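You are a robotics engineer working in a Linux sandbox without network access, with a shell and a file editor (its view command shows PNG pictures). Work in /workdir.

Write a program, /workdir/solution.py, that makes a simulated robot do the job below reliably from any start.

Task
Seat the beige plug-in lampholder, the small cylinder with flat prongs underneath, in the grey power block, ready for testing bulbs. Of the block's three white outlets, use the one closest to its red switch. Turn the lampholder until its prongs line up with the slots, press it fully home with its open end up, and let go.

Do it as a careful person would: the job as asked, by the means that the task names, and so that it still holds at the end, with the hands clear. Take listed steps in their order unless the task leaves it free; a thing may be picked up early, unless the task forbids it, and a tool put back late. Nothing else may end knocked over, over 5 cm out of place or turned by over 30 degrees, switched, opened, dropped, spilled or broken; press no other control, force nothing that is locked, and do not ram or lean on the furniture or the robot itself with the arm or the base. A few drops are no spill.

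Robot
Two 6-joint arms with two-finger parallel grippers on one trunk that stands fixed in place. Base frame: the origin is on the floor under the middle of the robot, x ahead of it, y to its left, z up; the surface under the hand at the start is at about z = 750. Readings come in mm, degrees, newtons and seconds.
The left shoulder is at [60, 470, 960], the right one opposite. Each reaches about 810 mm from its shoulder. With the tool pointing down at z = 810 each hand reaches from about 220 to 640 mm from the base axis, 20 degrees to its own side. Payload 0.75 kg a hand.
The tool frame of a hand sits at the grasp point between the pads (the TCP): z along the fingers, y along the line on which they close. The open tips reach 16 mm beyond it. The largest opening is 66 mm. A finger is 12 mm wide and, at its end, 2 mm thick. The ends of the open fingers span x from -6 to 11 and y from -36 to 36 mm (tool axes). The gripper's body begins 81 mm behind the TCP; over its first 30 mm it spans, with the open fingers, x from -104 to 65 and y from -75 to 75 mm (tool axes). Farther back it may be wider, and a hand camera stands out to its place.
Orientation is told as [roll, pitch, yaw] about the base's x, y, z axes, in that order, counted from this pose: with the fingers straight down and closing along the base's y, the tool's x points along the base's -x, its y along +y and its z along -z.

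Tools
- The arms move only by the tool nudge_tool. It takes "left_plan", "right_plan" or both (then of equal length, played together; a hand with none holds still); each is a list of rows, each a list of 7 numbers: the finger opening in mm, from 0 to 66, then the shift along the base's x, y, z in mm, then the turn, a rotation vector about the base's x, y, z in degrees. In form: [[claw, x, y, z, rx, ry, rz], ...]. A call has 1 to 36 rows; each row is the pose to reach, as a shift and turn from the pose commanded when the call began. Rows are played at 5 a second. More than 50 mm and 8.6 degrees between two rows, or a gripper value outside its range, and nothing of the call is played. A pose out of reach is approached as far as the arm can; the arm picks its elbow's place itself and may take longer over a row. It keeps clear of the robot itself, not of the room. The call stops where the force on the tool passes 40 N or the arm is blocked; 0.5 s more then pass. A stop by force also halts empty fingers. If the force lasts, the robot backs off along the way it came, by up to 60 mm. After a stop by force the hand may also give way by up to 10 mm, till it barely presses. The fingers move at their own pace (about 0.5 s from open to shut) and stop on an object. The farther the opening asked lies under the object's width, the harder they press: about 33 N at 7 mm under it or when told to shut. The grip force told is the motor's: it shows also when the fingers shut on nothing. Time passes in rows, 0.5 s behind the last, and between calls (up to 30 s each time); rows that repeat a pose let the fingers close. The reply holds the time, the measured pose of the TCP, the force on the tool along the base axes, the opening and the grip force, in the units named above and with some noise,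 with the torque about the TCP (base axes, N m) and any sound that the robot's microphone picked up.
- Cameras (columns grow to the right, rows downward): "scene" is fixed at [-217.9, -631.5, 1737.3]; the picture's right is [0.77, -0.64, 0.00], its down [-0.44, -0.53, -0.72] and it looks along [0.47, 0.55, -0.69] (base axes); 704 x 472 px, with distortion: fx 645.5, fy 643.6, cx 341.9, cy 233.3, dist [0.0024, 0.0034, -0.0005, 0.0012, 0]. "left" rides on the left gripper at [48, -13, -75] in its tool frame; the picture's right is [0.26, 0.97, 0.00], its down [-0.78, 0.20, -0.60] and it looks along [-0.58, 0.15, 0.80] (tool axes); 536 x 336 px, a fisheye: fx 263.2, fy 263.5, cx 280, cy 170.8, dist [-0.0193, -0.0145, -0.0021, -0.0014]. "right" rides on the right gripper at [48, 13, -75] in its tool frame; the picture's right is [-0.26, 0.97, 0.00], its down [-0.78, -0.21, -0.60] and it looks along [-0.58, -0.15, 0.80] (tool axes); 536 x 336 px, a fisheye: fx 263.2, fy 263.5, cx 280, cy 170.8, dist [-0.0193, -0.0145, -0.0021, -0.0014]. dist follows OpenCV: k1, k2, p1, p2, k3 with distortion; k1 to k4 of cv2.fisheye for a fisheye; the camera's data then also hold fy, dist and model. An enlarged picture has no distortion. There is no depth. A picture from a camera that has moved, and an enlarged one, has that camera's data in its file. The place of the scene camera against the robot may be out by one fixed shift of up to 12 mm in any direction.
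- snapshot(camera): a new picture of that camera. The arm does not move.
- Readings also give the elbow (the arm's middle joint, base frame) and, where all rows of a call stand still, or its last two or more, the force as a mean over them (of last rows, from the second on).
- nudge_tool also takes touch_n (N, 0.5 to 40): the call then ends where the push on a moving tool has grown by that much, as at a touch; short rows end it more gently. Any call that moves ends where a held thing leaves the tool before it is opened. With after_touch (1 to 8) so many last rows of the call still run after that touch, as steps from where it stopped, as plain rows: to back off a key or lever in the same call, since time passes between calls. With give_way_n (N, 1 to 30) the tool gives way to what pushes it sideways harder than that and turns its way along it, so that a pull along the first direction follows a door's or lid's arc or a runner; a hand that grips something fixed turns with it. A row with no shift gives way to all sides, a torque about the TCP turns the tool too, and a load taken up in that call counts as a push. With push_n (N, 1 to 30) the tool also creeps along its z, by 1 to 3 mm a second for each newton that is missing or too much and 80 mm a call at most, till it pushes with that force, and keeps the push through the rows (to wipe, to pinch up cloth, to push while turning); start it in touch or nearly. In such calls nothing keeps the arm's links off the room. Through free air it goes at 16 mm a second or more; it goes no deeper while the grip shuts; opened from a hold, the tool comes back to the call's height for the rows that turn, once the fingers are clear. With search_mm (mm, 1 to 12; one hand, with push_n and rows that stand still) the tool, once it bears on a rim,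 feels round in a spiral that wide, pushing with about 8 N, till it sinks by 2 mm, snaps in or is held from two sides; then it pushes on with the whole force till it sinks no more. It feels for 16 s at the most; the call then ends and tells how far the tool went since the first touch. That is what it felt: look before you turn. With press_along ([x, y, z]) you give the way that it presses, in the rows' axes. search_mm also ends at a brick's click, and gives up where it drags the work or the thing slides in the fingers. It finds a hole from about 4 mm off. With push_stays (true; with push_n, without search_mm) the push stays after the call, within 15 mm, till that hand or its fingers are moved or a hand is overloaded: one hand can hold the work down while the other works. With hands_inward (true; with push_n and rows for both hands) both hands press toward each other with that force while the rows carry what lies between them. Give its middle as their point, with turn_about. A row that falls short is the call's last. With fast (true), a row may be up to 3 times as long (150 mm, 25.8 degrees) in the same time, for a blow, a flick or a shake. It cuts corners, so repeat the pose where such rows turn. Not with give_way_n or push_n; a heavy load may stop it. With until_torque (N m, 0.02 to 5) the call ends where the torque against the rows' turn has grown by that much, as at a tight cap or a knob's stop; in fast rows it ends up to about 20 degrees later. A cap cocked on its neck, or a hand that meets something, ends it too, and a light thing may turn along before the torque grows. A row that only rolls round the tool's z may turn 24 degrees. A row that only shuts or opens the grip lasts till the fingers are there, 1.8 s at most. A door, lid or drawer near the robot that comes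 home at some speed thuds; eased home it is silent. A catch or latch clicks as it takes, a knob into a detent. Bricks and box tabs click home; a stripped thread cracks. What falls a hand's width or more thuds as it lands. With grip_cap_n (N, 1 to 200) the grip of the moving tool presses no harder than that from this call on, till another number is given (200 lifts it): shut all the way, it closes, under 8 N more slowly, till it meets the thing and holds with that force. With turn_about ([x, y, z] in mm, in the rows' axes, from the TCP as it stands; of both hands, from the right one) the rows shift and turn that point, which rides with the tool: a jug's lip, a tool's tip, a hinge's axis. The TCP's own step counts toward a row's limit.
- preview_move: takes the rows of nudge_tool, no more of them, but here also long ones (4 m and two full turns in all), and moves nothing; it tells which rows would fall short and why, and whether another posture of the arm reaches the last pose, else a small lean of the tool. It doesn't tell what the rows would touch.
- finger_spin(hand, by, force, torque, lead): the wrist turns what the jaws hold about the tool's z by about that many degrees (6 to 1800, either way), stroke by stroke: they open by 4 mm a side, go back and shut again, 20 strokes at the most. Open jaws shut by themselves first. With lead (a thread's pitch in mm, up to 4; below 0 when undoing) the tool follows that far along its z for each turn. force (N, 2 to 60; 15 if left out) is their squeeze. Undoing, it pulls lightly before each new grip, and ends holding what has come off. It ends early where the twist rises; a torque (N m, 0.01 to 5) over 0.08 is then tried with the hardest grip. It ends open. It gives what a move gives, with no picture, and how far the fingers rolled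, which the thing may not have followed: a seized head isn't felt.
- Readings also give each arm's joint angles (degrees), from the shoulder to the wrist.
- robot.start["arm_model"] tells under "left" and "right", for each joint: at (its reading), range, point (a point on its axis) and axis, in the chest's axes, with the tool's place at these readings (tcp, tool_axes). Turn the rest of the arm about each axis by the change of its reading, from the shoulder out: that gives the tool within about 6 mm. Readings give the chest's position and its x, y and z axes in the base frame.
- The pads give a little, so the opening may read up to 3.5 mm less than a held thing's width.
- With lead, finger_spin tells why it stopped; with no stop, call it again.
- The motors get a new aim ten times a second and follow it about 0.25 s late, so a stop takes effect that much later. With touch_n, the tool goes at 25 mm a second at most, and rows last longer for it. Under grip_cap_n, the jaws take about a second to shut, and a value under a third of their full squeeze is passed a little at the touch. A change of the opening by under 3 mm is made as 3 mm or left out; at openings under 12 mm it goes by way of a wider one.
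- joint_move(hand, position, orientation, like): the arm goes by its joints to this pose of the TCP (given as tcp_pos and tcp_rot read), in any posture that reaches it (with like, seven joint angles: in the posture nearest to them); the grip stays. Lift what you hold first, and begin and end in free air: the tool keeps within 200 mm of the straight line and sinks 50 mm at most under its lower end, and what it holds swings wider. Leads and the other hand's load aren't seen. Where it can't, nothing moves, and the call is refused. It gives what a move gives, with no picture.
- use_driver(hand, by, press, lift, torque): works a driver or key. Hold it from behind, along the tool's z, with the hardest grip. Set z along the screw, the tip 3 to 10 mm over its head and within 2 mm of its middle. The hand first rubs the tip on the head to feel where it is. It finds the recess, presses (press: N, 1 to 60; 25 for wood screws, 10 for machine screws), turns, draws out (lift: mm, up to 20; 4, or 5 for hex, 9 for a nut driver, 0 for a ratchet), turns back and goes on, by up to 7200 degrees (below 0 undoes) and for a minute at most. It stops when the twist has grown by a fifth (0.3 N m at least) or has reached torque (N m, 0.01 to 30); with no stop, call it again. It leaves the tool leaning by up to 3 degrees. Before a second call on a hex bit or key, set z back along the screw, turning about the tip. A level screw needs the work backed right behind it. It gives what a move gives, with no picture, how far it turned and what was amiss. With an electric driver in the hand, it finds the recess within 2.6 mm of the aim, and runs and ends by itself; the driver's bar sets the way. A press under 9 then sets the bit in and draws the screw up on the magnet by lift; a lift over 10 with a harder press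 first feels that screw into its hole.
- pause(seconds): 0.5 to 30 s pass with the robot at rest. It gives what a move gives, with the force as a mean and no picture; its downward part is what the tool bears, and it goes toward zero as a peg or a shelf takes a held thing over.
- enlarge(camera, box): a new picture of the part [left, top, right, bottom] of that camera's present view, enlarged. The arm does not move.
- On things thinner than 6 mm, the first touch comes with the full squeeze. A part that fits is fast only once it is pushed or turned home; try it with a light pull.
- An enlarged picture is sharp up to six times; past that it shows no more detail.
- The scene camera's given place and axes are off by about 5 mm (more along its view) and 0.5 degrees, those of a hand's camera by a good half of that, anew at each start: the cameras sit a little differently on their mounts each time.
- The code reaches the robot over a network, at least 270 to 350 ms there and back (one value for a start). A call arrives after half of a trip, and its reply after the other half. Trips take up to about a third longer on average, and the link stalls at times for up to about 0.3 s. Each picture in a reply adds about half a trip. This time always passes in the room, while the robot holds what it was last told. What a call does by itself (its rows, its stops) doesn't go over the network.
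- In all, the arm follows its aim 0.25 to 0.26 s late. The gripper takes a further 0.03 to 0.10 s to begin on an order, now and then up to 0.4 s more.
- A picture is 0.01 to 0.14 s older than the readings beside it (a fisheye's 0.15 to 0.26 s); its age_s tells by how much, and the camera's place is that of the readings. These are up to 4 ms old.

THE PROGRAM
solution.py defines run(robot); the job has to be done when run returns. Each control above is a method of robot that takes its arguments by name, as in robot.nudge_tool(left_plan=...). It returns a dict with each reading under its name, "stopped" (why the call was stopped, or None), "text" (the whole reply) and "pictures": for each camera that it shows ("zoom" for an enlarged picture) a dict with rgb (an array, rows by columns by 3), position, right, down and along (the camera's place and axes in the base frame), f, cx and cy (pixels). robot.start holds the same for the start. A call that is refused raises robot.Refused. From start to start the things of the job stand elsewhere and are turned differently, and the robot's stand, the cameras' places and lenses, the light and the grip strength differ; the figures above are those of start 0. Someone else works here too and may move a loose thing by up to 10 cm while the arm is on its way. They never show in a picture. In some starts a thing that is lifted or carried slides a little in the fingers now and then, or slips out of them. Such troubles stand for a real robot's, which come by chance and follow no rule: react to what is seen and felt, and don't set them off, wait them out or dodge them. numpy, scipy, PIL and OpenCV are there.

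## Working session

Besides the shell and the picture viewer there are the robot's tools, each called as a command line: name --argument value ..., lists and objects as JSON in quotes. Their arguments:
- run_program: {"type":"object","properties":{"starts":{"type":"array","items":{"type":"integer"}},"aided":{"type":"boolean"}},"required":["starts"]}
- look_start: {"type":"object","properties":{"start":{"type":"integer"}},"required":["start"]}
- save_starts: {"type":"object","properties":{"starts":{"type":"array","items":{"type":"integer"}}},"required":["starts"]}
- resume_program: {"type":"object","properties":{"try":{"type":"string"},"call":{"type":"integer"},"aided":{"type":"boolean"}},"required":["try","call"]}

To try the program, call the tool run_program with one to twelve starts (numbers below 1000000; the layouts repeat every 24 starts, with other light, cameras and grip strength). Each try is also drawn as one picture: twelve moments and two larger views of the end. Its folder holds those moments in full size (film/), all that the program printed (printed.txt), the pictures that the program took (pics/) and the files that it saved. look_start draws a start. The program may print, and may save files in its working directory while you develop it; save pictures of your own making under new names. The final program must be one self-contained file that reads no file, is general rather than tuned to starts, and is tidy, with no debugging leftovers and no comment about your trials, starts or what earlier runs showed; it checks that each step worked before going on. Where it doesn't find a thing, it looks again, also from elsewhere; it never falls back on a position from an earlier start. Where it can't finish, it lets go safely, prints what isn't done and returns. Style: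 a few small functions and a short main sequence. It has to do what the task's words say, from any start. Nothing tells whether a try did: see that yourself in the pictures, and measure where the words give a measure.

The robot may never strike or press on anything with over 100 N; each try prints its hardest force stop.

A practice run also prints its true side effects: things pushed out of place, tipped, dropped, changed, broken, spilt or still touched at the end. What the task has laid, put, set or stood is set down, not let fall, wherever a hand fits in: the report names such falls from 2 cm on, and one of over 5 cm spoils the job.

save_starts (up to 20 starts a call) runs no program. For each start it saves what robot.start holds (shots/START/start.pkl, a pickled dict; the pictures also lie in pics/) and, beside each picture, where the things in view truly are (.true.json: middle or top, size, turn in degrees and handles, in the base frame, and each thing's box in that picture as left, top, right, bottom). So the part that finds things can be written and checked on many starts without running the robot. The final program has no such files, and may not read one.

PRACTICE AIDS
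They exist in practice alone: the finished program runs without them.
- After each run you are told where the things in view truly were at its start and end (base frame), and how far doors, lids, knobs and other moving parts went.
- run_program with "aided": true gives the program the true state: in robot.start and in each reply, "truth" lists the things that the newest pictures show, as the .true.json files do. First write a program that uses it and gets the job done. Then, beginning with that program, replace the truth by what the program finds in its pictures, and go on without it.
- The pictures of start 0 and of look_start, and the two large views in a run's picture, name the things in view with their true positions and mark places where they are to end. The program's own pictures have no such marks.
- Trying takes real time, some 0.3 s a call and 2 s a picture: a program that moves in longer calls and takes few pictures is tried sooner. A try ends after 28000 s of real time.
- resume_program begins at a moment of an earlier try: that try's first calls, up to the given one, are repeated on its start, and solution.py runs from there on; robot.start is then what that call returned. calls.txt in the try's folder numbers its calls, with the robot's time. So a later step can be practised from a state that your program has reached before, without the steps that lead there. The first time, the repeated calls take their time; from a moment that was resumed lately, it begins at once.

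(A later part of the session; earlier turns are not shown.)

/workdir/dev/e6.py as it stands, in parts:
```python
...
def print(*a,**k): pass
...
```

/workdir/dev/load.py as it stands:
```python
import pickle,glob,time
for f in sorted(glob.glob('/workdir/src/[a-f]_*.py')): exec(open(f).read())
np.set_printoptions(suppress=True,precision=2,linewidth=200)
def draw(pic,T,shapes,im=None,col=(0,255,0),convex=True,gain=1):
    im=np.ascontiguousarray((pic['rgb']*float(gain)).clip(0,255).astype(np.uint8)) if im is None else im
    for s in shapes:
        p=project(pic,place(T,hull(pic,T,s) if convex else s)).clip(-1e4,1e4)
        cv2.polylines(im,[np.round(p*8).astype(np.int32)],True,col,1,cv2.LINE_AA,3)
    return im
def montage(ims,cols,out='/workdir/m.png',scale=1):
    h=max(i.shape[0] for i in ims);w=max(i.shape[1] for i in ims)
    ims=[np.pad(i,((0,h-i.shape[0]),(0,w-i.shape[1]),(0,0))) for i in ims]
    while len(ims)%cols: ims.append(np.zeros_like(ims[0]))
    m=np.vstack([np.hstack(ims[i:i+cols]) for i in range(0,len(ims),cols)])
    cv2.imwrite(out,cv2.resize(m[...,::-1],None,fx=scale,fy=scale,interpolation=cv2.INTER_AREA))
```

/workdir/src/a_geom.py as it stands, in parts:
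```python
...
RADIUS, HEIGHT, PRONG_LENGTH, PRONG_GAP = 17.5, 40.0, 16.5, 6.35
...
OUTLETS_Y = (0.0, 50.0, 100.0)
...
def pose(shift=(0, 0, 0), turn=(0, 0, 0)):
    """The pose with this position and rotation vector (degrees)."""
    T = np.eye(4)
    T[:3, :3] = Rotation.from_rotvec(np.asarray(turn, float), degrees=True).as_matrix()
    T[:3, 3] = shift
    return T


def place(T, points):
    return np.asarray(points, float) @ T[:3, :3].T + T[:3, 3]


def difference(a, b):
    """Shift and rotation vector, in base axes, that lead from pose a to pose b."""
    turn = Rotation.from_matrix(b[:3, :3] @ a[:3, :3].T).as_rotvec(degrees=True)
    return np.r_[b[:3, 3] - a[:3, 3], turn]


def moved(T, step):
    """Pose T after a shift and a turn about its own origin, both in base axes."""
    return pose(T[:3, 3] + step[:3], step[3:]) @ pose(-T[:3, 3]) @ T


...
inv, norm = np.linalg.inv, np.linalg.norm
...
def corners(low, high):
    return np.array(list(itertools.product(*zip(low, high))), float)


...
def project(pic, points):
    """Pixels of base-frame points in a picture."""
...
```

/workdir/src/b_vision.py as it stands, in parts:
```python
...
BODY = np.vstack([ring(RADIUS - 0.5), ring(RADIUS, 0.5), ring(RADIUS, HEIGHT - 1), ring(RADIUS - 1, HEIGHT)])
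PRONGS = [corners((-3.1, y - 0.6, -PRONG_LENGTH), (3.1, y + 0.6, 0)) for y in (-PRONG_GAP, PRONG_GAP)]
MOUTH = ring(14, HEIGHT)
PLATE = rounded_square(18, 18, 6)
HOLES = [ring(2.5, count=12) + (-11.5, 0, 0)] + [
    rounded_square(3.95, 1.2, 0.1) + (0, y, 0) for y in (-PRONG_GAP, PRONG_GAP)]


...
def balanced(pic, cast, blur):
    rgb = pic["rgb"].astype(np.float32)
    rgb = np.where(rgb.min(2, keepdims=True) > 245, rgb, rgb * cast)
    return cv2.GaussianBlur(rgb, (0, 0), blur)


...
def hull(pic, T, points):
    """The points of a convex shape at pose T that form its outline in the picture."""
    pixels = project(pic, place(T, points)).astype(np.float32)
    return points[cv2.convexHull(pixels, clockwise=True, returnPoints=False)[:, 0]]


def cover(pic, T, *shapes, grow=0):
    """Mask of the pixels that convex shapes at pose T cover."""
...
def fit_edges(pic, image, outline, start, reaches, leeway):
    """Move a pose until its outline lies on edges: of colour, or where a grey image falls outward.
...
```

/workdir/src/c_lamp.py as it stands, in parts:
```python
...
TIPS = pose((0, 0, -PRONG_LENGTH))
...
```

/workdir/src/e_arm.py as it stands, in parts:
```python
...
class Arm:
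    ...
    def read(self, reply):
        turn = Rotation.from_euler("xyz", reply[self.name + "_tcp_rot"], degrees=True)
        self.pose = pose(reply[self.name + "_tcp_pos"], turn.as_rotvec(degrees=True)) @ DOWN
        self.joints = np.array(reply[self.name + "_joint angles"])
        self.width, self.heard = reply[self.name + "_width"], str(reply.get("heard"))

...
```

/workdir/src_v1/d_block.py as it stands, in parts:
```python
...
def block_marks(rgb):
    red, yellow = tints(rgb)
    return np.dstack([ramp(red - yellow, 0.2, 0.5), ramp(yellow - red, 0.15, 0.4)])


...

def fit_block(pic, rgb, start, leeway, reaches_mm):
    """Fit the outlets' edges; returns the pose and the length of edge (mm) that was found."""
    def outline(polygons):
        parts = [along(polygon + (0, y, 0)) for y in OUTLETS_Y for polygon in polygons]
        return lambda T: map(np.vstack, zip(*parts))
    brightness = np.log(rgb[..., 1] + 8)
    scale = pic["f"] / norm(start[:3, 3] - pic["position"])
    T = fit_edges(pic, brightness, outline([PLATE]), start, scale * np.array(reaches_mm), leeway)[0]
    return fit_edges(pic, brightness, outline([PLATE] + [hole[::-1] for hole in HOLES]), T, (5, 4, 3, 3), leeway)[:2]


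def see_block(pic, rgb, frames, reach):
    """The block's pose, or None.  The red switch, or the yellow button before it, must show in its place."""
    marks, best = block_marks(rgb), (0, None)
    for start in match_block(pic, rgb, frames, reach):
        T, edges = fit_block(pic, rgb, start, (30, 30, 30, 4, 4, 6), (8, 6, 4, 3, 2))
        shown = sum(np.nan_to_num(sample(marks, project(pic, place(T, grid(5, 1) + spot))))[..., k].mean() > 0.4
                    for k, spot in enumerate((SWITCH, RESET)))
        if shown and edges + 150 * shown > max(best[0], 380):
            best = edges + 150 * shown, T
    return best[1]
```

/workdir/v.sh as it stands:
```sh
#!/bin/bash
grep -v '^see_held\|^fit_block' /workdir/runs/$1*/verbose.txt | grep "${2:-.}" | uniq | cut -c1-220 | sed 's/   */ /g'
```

View /workdir/m.png

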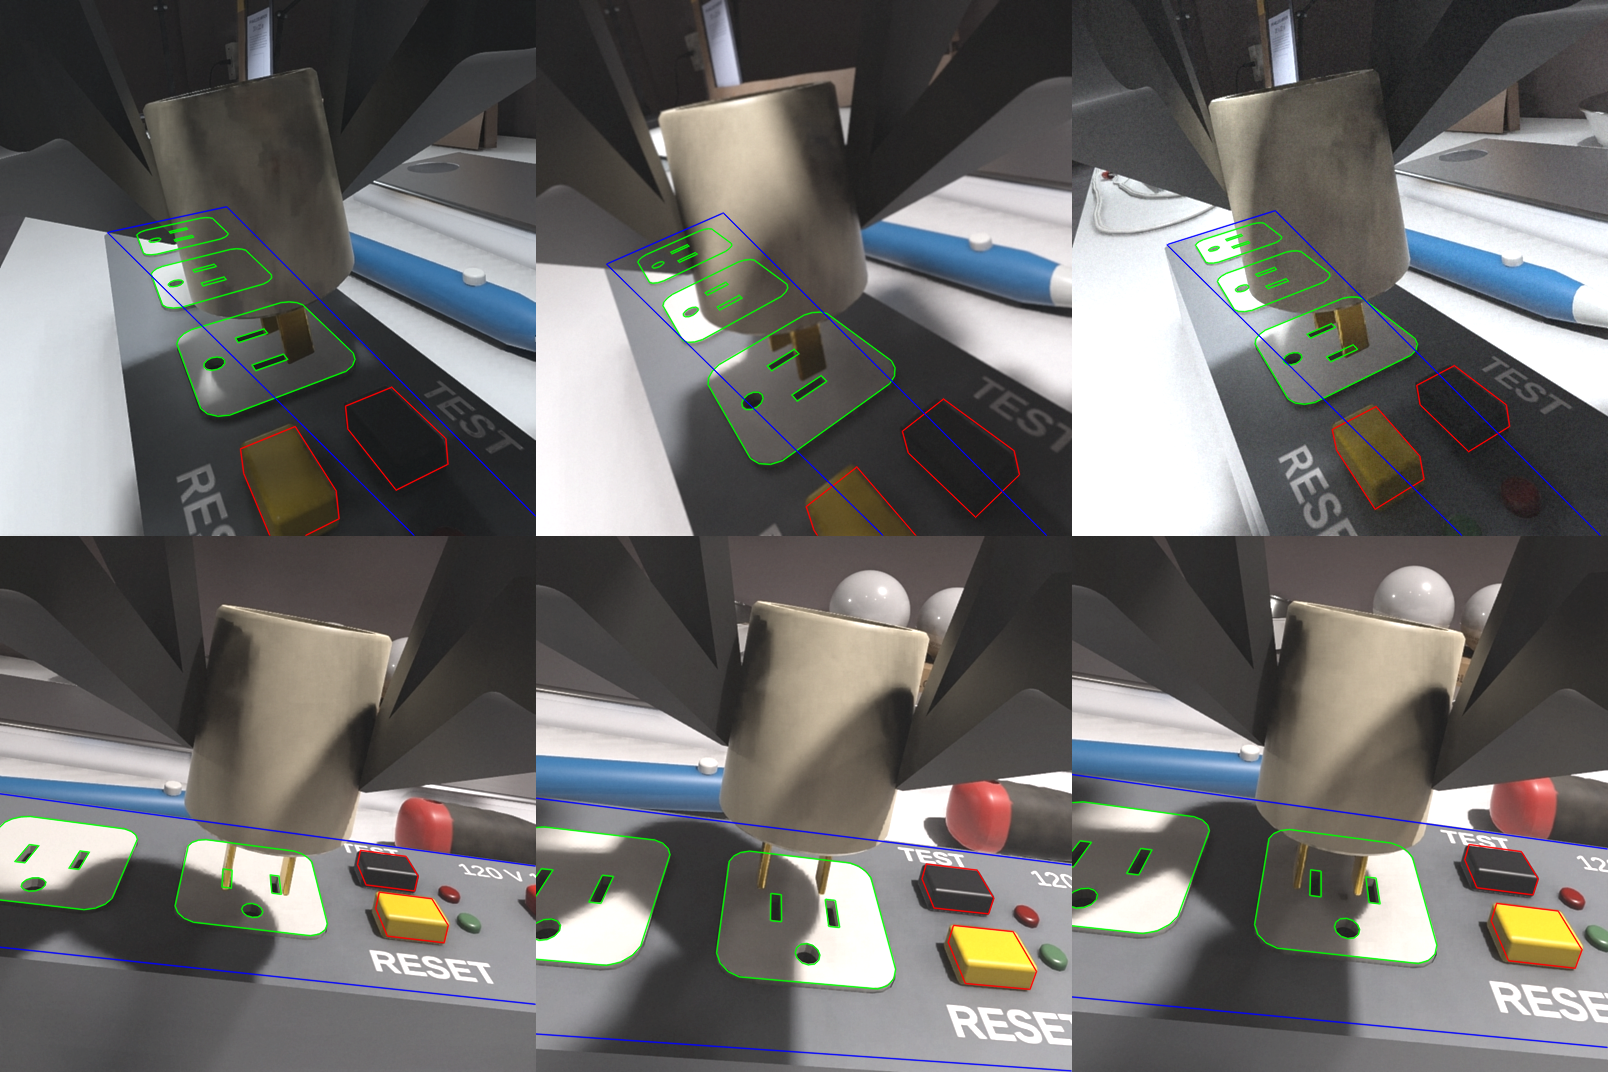

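```bash
cd /workdir && cat > dev/blk2.py <<'E'
exec(open('/workdir/dev/load.py').read())
SH=[p+(0,y,0) for y in OUTLETS_Y for p in [PLATE]+HOLES]
ROCK=place(pose((0,-97,2),(-12,0,0)),corners((-9.5,-14,-4),(9.5,14,5.5)));ROCK[:,2]=ROCK[:,2].clip(-.7)
ims=[]
for run in ('021_start19','022_start2','026_start4','016_start7','026_start2'):
    L=pickle.load(open(f'/workdir/runs/{run}/log.pkl','rb'))
    F=[e for e in L if e[0]=='fit_block' and e[1][0]['rgb'].shape[0]!=e[1][0]['rgb'].shape[1]]
    groups={}
    for e in F: groups.setdefault(tuple(np.round(e[1][0]['position'])),[]).append(e)
    for g in list(groups.values())[-1:]+list(groups.values())[:1]:
        e=max(g,key=lambda e:e[2][1]);pic=dict(e[1][0]);k=3
        pic['rgb']=cv2.resize(pic['rgb'],None,fx=k,fy=k,interpolation=cv2.INTER_CUBIC)
        for a in ('f','fy'): pic[a]*=k
        for a in ('cx','cy'): pic[a]=pic[a]*k+1
        im=draw(pic,e[2][0],SH,convex=False,gain=1.2)
        draw(pic,e[2][0],[corners((-15,-46,-.7),(-5,-32,4.8)),corners((5,-46,-.7),(15,-32,4.8)),ROCK],im,(0,128,255))
        c=project(pic,place(e[2][0],(0,-50,0))).astype(int);c=np.clip(c,(270,170),np.array(im.shape[1::-1])-(270,170))
        ims.append(np.ascontiguousarray(im[c[1]-170:c[1]+170,c[0]-270:c[0]+270][::-1,::-1]))
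montage(ims[:9],3)
E
python3 dev/blk2.py
```

```text
(no output)
```

View /workdir/m.png

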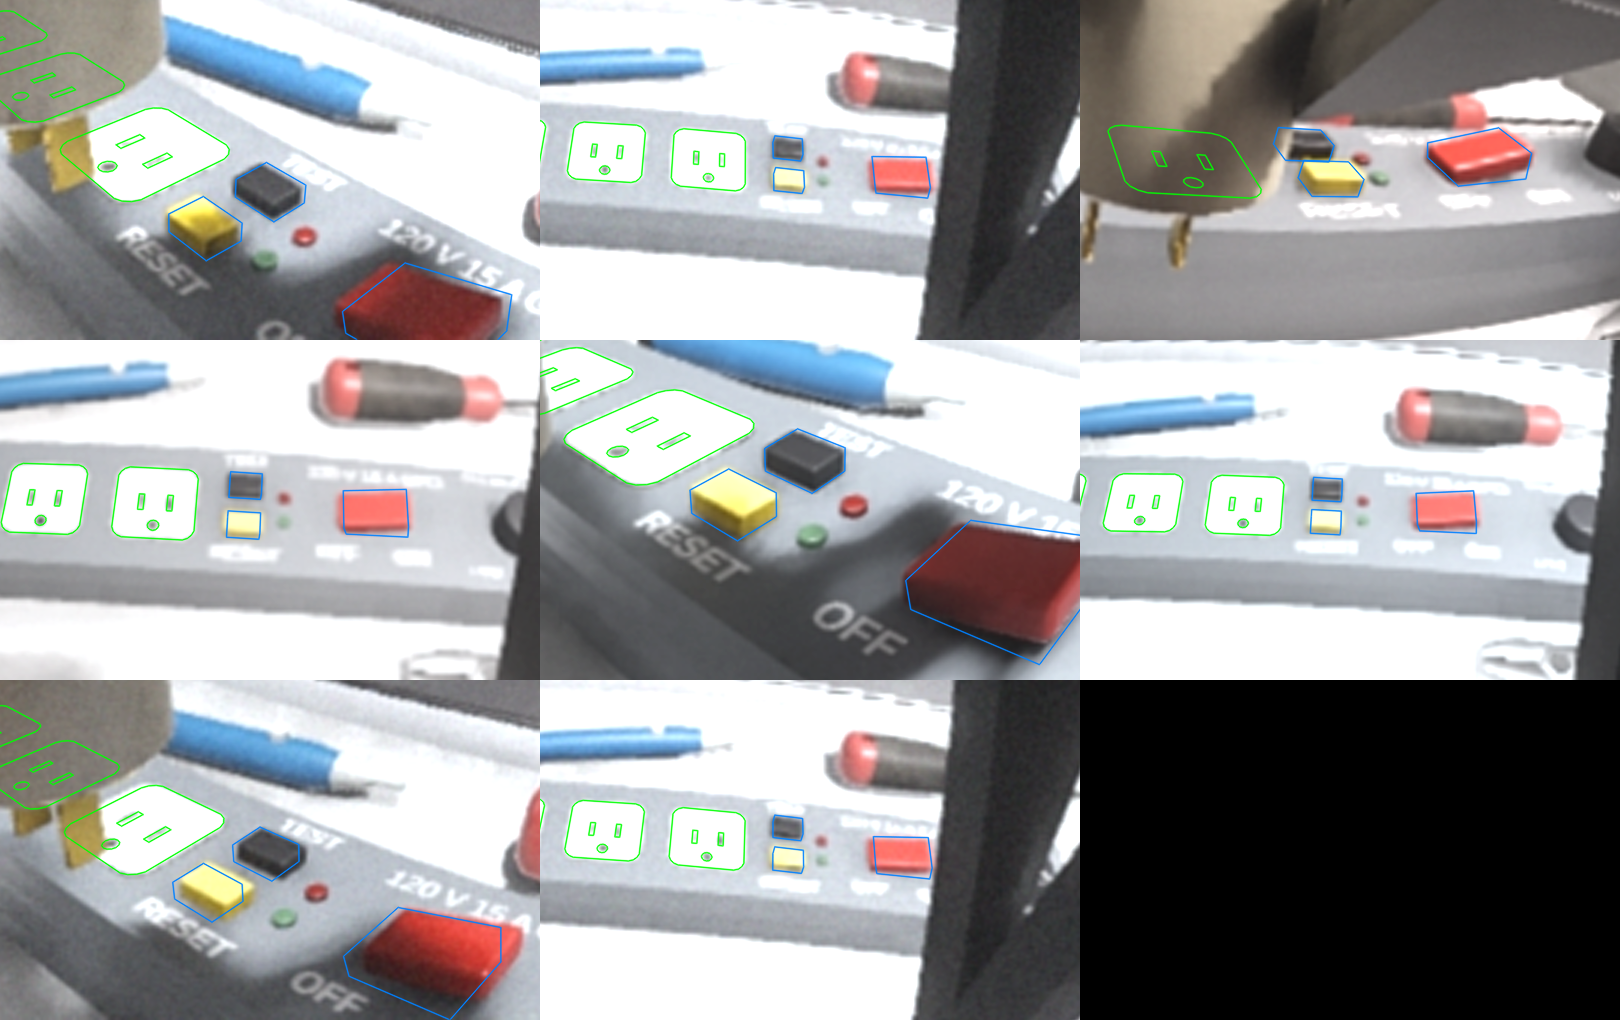

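```bash
cd /workdir && python3 - <<'E'
s=open('src/d_block.py').read()
i=s.index('def fit_block');j=s.index('def see_block')
s=s[:i]+'''def fit_block(pic, rgb, start, leeway, reaches_mm):
    """Fit the edges of outlets, buttons and switch; returns the pose and the length of edge (mm) found."""
    def outline(T, flat=(PLATE,)):
        polygons = [polygon + (0, y, 0) for y in OUTLETS_Y for polygon in flat]
        polygons += [hull(pic, T, ROCKER), hull(pic, T, YELLOW_BUTTON), hull(pic, T, BLACK_BUTTON)[::-1]]
        return map(np.vstack, zip(*map(along, polygons)))

    def details(T):
        return outline(T, [PLATE] + [hole[::-1] for hole in HOLES])
    image = np.log(rgb[..., 0] + 8) + 0.5 * block_marks(rgb).sum(2)
    scale = pic["f"] / norm(start[:3, 3] - pic["position"])
    T = fit_edges(pic, image, outline, start, scale * np.array(reaches_mm), leeway)[0]
    return fit_edges(pic, image, details, T, (5, 4, 3, 3), leeway)[:2]


'''+s[j:]
open('src/d_block.py','w').write(s)
s=open('src/b_vision.py').read()
s=s.replace('''for y in (-PRONG_GAP, PRONG_GAP)]


def colour_cast''','''for y in (-PRONG_GAP, PRONG_GAP)]
YELLOW_BUTTON, BLACK_BUTTON = (corners((x - 4.9, -45.9, -0.7), (x + 4.9, -32.1, 4.8)) for x in (-10, 10))
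ROCKER = place(pose((0, -97, 2), (-12, 0, 0)), corners((-9.3, -14.8, -4), (9.3, 14.8, 5.5))).clip((-99, -199, -0.7))


def colour_cast''')
open('src/b_vision.py','w').write(s)
E
cat > dev/blk3.py <<'E'
exec(open('/workdir/dev/load.py').read())
import sys
from multiprocessing import Pool
S=pickle.load(open('/workdir/dev/blockset.pkl','rb'))
IDX=[0,1,4,5,6,21,22,34,45,46,47,48,51,53,54,55,56,57,58,59,60,61,62,63,64,65]
def prep(s):
    pic=s['pic'];rgb=balanced(pic,s['cast'] if np.shape(s['cast'])==(3,) else np.ones(3,np.float32),0.8)
    rgb[cover(pic,s['lamp'],BODY,*PRONGS,grow=4)]=np.nan
    return pic,rgb
def tilt(T,s): return np.degrees(np.arccos((inv(T)@s['lamp'])[2,2]))
VAR=eval(sys.argv[1])
def one(i):
    s=S[i];pic,rgb=prep(s);r=np.random.default_rng(i)
    sight=s['out'][:3,3]-pic['position'];sight/=norm(sight)
    fits=[]
    for k in range(10):
        st=moved(s['out'],np.r_[sight*r.normal()*2+r.normal(size=3)*.7,r.normal(size=3)*2])
        fits.append([fit_block(pic,rgb,st,*v) for v in VAR])
    best=max((f for row in fits for f in row),key=lambda f:f[1])
    out=f"{i} {s['run']} n{best[1]} tilt {tilt(best[0],s):.1f} old {tilt(s['out'],s):.1f} truth {s['truth'][2]} |"
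    for j in range(len(VAR)):
        e=np.array([difference(best[0],row[j][0]) for row in fits]);a=norm(e[:,3:],axis=1);p=norm(e[:,:3],axis=1)
        out+=f" rot {np.median(a):.1f}/{a.max():.1f} pos {np.median(p):.1f}/{p.max():.1f} |"
    return out
if __name__=='__main__': print('\n'.join(Pool(2).map(one,IDX)))
E
time python3 dev/blk3.py "[((5,5,5,1,1,1),(4,3,2,1)),((5,5,5,3,3,3),(4,4,3,3,2,2,1))]"
```

```text
0 015_start7 n217 tilt 1.3 old 0.8 truth 1 | rot 2.1/4.6 pos 0.4/3.4 | rot 1.2/1.2 pos 0.4/0.5 |
1 015_start7 n214 tilt 3.3 old 3.1 truth 2 | rot 1.2/3.4 pos 0.4/1.8 | rot 0.1/0.8 pos 0.0/1.2 |
4 016_start19 n251 tilt 1.1 old 1.3 truth 0 | rot 2.2/3.2 pos 0.7/1.6 | rot 0.6/0.6 pos 0.1/0.1 |
5 016_start7 n253 tilt 0.4 old 0.2 truth 1 | rot 1.3/4.1 pos 0.4/2.0 | rot 0.1/0.1 pos 0.1/0.1 |
6 017_start7 n231 tilt 0.3 old 0.1 truth 2 | rot 1.8/3.3 pos 0.4/1.5 | rot 0.0/0.2 pos 0.0/0.2 |
21 018_start7 n295 tilt 6.0 old 6.1 truth 6 | rot 0.8/3.0 pos 0.5/2.1 | rot 0.7/0.7 pos 0.4/0.5 |
22 018_start7 n228 tilt 5.4 old 5.7 truth 6 | rot 3.2/6.4 pos 1.7/3.9 | rot 1.1/3.4 pos 0.5/2.2 |
34 018_start7 n176 tilt 7.0 old 6.5 truth 6 | rot 0.9/4.5 pos 0.4/3.8 | rot 0.2/3.9 pos 0.1/4.4 |
45 021_start19 n254 tilt 6.2 old 5.9 truth 6 | rot 1.3/3.4 pos 1.4/8.6 | rot 0.8/1.3 pos 0.5/1.5 |
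46 021_start19 n185 tilt 8.1 old 6.4 truth 7 | rot 2.3/5.3 pos 1.1/2.3 | rot 1.7/1.9 pos 0.3/1.0 |
47 021_start19 n177 tilt 6.0 old 5.7 truth 6 | rot 2.5/4.2 pos 0.5/4.0 | rot 0.6/1.7 pos 0.3/1.2 |
48 021_start19 n173 tilt 2.6 old 1.9 truth 1 | rot 1.9/5.5 pos 1.0/2.8 | rot 0.9/2.7 pos 0.1/1.6 |
51 021_start19 n163 tilt 2.6 old 1.2 truth 0 | rot 4.9/6.9 pos 1.3/2.9 | rot 3.0/6.5 pos 0.7/3.0 |
53 021_start19 n131 tilt 2.6 old 1.4 truth 0 | rot 3.1/6.5 pos 1.9/6.1 | rot 3.0/5.5 pos 0.8/6.7 |
54 022_start2 n336 tilt 1.1 old 1.2 truth 0 | rot 0.7/5.1 pos 0.3/4.5 | rot 0.0/4.6 pos 0.0/1.8 |
55 022_start2 n361 tilt 6.5 old 6.1 truth 6 | rot 1.8/5.5 pos 1.2/2.4 | rot 0.2/5.2 pos 0.1/0.8 |
56 022_start2 n308 tilt 6.3 old 6.0 truth 6 | rot 1.8/6.1 pos 0.8/5.9 | rot 0.0/0.5 pos 0.0/0.7 |
57 022_start2 n313 tilt 7.1 old 6.1 truth 7 | rot 1.1/5.3 pos 1.0/1.7 | rot 0.9/1.5 pos 0.9/0.9 |
58 026_start2 n476 tilt 3.0 old 0.8 truth 4 | rot 4.6/9.0 pos 1.5/3.0 | rot 2.4/5.0 pos 1.0/4.7 |
59 026_start2 n459 tilt 4.6 old 6.0 truth 5 | rot 4.7/8.1 pos 1.8/2.7 | rot 2.0/8.2 pos 1.4/2.2 |
60 026_start2 n429 tilt 4.8 old 5.6 truth 5 | rot 3.1/5.8 pos 1.6/2.2 | rot 0.4/4.8 pos 0.7/1.7 |
61 026_start2 n378 tilt 5.4 old 5.9 truth 7 | rot 3.1/6.5 pos 1.9/4.8 | rot 0.3/7.1 pos 0.4/2.0 |
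62 026_start4 n360 tilt 1.7 old 0.7 truth 0 | rot 1.1/5.6 pos 0.4/4.4 | rot 0.9/6.4 pos 0.3/3.5 |
63 026_start4 n360 tilt 6.0 old 6.5 truth 7 | rot 1.3/5.7 pos 0.3/1.2 | rot 0.3/5.6 pos 0.1/1.4 |
64 026_start4 n328 tilt 6.4 old 6.7 truth 7 | rot 1.1/6.8 pos 0.3/2.1 | rot 0.0/0.2 pos 0.0/0.0 |
65 026_start4 n256 tilt 5.1 old 5.4 truth 9 | rot 1.8/5.3 pos 0.4/3.1 | rot 0.1/5.0 pos 0.0/2.3 |
real	0m10.403s
user	0m18.094s
sys	0m1.160s
```

```bash
cd /workdir && cat > dev/blk4.py <<'E'
exec(open('/workdir/dev/blk3.py').read().split('VAR=')[0])
def refit(pic,rgb,block,d,lee,pen):
    fits=[fit_block(pic,rgb,moved(block,np.r_[0,0,0,turn]),(5,5,5,lee,lee,lee),(4,3,2,1)) for turn in itertools.product((-d,0,d),repeat=3)]
    T=max(fits,key=lambda f:f[1]-pen*norm(difference(block,f[0])[3:]))[0]
    return fit_block(pic,rgb,T,(5,5,5,lee,lee,lee),(1,1))
VAR=eval(sys.argv[1])
def one(i):
    s=S[i];pic,rgb=prep(s);r=np.random.default_rng(i)
    sight=s['out'][:3,3]-pic['position'];sight/=norm(sight)
    fits=[]
    for k in range(5):
        st=moved(s['out'],np.r_[sight*r.normal()*2+r.normal(size=3)*.7,r.normal(size=3)*2*(k>0)])
        fits.append([refit(pic,rgb,st,*v) for v in VAR])
    best=max((f for row in fits for f in row),key=lambda f:f[1])
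    out=f"{i} {s['run']} n{best[1]} tilt {tilt(best[0],s):.1f} old {tilt(s['out'],s):.1f} truth {s['truth'][2]} |"
    for j in range(len(VAR)):
        e=np.array([difference(best[0],row[j][0]) for row in fits]);a=norm(e[:,3:],axis=1);p=norm(e[:,:3],axis=1)
        out+=f" t0 {tilt(fits[0][j][0],s):.1f} rot {np.median(a):.1f}/{a.max():.1f} pos {np.median(p):.1f}/{p.max():.1f} |"
    return out
if __name__=='__main__': print('\n'.join(Pool(2).map(one,IDX)))
E
time python3 dev/blk4.py "[(3,2,8),(3,4,8)]"
```

```text
0 015_start7 n217 tilt 0.9 old 0.8 truth 1 | t0 0.4 rot 0.5/1.0 pos 0.1/0.3 | t0 1.1 rot 0.3/0.5 pos 0.1/0.1 |
1 015_start7 n212 tilt 3.3 old 3.1 truth 2 | t0 3.3 rot 0.0/0.1 pos 0.0/0.1 | t0 3.3 rot 0.1/0.1 pos 0.1/0.1 |
4 016_start19 n246 tilt 1.1 old 1.3 truth 0 | t0 1.1 rot 0.0/0.1 pos 0.0/0.0 | t0 1.1 rot 0.0/0.1 pos 0.0/0.0 |
5 016_start7 n250 tilt 0.4 old 0.2 truth 1 | t0 0.4 rot 0.1/0.3 pos 0.0/0.1 | t0 0.3 rot 0.0/0.0 pos 0.1/0.1 |
6 017_start7 n231 tilt 0.3 old 0.1 truth 2 | t0 0.3 rot 0.0/0.0 pos 0.0/0.0 | t0 0.3 rot 0.0/0.0 pos 0.0/0.0 |
21 018_start7 n287 tilt 5.9 old 6.1 truth 6 | t0 5.9 rot 0.0/0.1 pos 0.0/0.1 | t0 5.9 rot 0.0/0.0 pos 0.0/0.0 |
22 018_start7 n219 tilt 5.5 old 5.7 truth 6 | t0 5.4 rot 0.1/0.7 pos 0.1/1.6 | t0 5.5 rot 0.1/0.6 pos 0.1/1.6 |
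34 018_start7 n179 tilt 5.8 old 6.5 truth 6 | t0 6.4 rot 0.6/1.9 pos 0.6/0.7 | t0 6.4 rot 0.6/1.9 pos 0.7/0.7 |
45 021_start19 n251 tilt 7.4 old 5.9 truth 6 | t0 6.1 rot 1.4/1.5 pos 1.1/1.1 | t0 6.1 rot 1.4/1.8 pos 1.1/1.1 |
46 021_start19 n184 tilt 7.1 old 6.4 truth 7 | t0 6.7 rot 0.5/0.8 pos 0.4/0.8 | t0 6.4 rot 0.8/1.0 pos 0.8/0.8 |
47 021_start19 n195 tilt 7.6 old 5.7 truth 6 | t0 6.0 rot 6.1/6.1 pos 1.1/2.7 | t0 6.0 rot 6.1/6.1 pos 1.1/2.1 |
48 021_start19 n164 tilt 1.7 old 1.9 truth 1 | t0 1.7 rot 0.2/0.2 pos 0.0/0.0 | t0 1.7 rot 0.0/0.0 pos 0.0/0.0 |
51 021_start19 n173 tilt 3.6 old 1.2 truth 0 | t0 2.1 rot 6.3/7.8 pos 2.5/2.7 | t0 2.1 rot 7.8/8.3 pos 2.7/3.6 |
53 021_start19 n182 tilt 7.2 old 1.4 truth 0 | t0 2.9 rot 7.2/8.7 pos 1.2/6.0 | t0 2.8 rot 7.3/9.1 pos 1.2/4.4 |
54 022_start2 n336 tilt 1.1 old 1.2 truth 0 | t0 1.0 rot 0.0/0.0 pos 0.0/0.1 | t0 1.1 rot 0.0/0.1 pos 0.0/0.0 |
55 022_start2 n360 tilt 6.4 old 6.1 truth 6 | t0 6.4 rot 0.0/0.0 pos 0.0/0.0 | t0 6.4 rot 0.0/0.0 pos 0.0/0.0 |
56 022_start2 n309 tilt 6.2 old 6.0 truth 6 | t0 6.2 rot 0.0/0.1 pos 0.0/0.0 | t0 6.3 rot 0.0/0.1 pos 0.0/0.1 |
57 022_start2 n308 tilt 5.7 old 6.1 truth 7 | t0 5.7 rot 0.1/0.6 pos 0.0/1.1 | t0 6.2 rot 0.1/0.6 pos 0.0/1.1 |
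58 026_start2 n478 tilt 3.4 old 0.8 truth 4 | t0 3.4 rot 0.0/0.1 pos 0.0/0.3 | t0 3.4 rot 0.1/0.2 pos 0.5/0.9 |
59 026_start2 n459 tilt 4.6 old 6.0 truth 5 | t0 4.6 rot 0.5/0.7 pos 0.9/1.7 | t0 4.6 rot 0.0/0.7 pos 0.1/1.7 |
60 026_start2 n417 tilt 4.4 old 5.6 truth 5 | t0 4.5 rot 0.1/0.1 pos 0.0/0.1 | t0 4.4 rot 0.0/0.1 pos 0.0/0.0 |
61 026_start2 n380 tilt 5.9 old 5.9 truth 7 | t0 5.9 rot 0.6/0.7 pos 0.9/1.0 | t0 5.9 rot 0.0/0.6 pos 0.0/1.0 |
62 026_start4 n355 tilt 0.9 old 0.7 truth 0 | t0 0.8 rot 0.0/0.0 pos 0.0/0.0 | t0 0.8 rot 0.0/0.0 pos 0.0/0.0 |
63 026_start4 n355 tilt 6.3 old 6.5 truth 7 | t0 6.3 rot 0.0/0.0 pos 0.0/0.0 | t0 6.3 rot 0.0/0.1 pos 0.0/0.0 |
64 026_start4 n329 tilt 6.4 old 6.7 truth 7 | t0 6.3 rot 0.0/0.0 pos 0.0/0.0 | t0 6.4 rot 0.0/0.0 pos 0.0/0.0 |
65 026_start4 n259 tilt 5.1 old 5.4 truth 9 | t0 5.1 rot 0.0/0.1 pos 0.0/0.0 | t0 5.0 rot 0.0/0.1 pos 0.0/0.0 |
real	2m0.035s
user	3m30.470s
sys	0m13.899s
```

```bash
cd /workdir && cat > dev/blk5.py <<'E'
exec(open('/workdir/dev/load.py').read())
S=pickle.load(open('/workdir/dev/blockset.pkl','rb'))
SH=[p+(0,y,0) for y in OUTLETS_Y for p in [PLATE]+HOLES]
ims=[]
for i in (64,65,61):
    s=S[i];im=draw(s['pic'],s['out'],SH,convex=False,gain=1.2)
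    draw(s['pic'],s['lamp'],[BODY]+PRONGS,im,(255,0,0))
    ims.append(np.ascontiguousarray(im[::-1,::-1]));print(difference(pose(),inv(s['out'])@s['lamp']@TIPS))
montage(ims,3)
E
python3 dev/blk5.py; ./v.sh 026_start4 | tail -36 | head -13;  grep '^see_held' runs/026_start4/verbose.txt | tail -5
```

```text
[-3.96  4.45  3.33  0.01  6.67  4.26]
[ 1.36 -0.52 -4.93  0.37  5.35 -0.32]
[ 0.29  0.2  -4.05 -1.35  5.78 -2.42]
REL tips [-21.2 1.8 13.1] rot [ 0.2 -0.7 1.2] lag [-0.2 -2.9 -0.9 -0. -0.2 -0.1] ([469.0, -43.0, 831.0], -87.0, 0)
carry_to_outlet [[480.8 -60.2 796.9] z[ -5. -1. 100.] yaw87]
 109 nudge l 149.4 step [ 0. 23. 8.4 -28.5 2.5 7.7 -1.5] -> [474.1, -48.2, 850.9] [0.0, -43.9, -18.6] F [-13.3, 19.7, 2.3] w 33.2 
REL tips [-3.5 5. 9.6] rot [-0. 6.5 -1.3] lag [-0.2 -0.5 -1.2 0.6 0.1 -0.7] ([490.0, -40.0, 828.0], -89.0, 7)
 111 nudge l 151.2 step [ 0. -1.8 -1.9 -6.8 0. -0.7 1.3] -> [473.9, -48.9, 844.6] [0.0, -44.1, -17.6] F [-12.6, 22.3, 3.2] w 33.2 
REL tips [-4. 4.4 3.3] rot [0. 6.7 4.3] lag [ 0.2 -0.3 -1.2 -0.6 0.4 0.5] ([490.0, -40.0, 821.0], -88.0, 7)
 113 nudge l 158.6 step [ 0. 0.4 1. -19.9 1.2 0.5 -4.3] -> [478.0, -54.2, 835.8] [0.6, -44.9, -22.2] F [0.3, 1.0, 4.4] w 33.2 
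REL tips [ 1.4 -0.5 -4.9] rot [ 0.4 5.3 -0.3] lag [-0. -0.5 0.7 0.5 -0. -0.2] ([494.0, -46.0, 813.0], -92.0, 9)
DEPTH [ 1.4 -0.5 -4.9] rot [ 0.4 5.3 -0.3] ([494.0, -46.0, 813.0], -92.0, 9)
slide_in [[480.5 -57.3 795.3] z[ -5. -1. 100.] yaw87]
DEPTH [ 1.3 -1. -5.2] rot [0.2 5.7 0.1] ([494.0, -46.0, 813.0], -92.0, 9)
 115 nudge l 161.2 step [ 0. -5.6 0.2 -5.2 -0.4 -5.9 -0.1] -> [471.7, -55.8, 831.2] [3.1, -50.4, -24.2] F [11.0, -21.3, 3.9] w 33.2 
DEPTH [-0.6 -3.3 -9. ] rot [-0.1 -0.1 0. ] ([491.0, -46.0, 809.0], -92.0, 4)
see_held pic [[16.6 -2.2 25.4] z[-75.   1. -67.] yaw80] truth ([405.0, -9.0, 848.0], -96.0, 3)
see_held pic [[15.6 -2.  25.4] z[-73.   1. -68.] yaw79] truth ([469.0, -43.0, 831.0], -87.0, 0)
see_held pic [[16.1 -2.4 25.3] z[-74.   1. -67.] yaw80] truth ([490.0, -40.0, 828.0], -89.0, 7)
see_held pic [[16.3 -2.6 25. ] z[-74.   1. -67.] yaw76] truth ([490.0, -40.0, 821.0], -88.0, 7)
see_held pic [[16.2 -2.1 24.7] z[-74.   1. -67.] yaw77] truth ([494.0, -46.0, 813.0], -92.0, 9)
```

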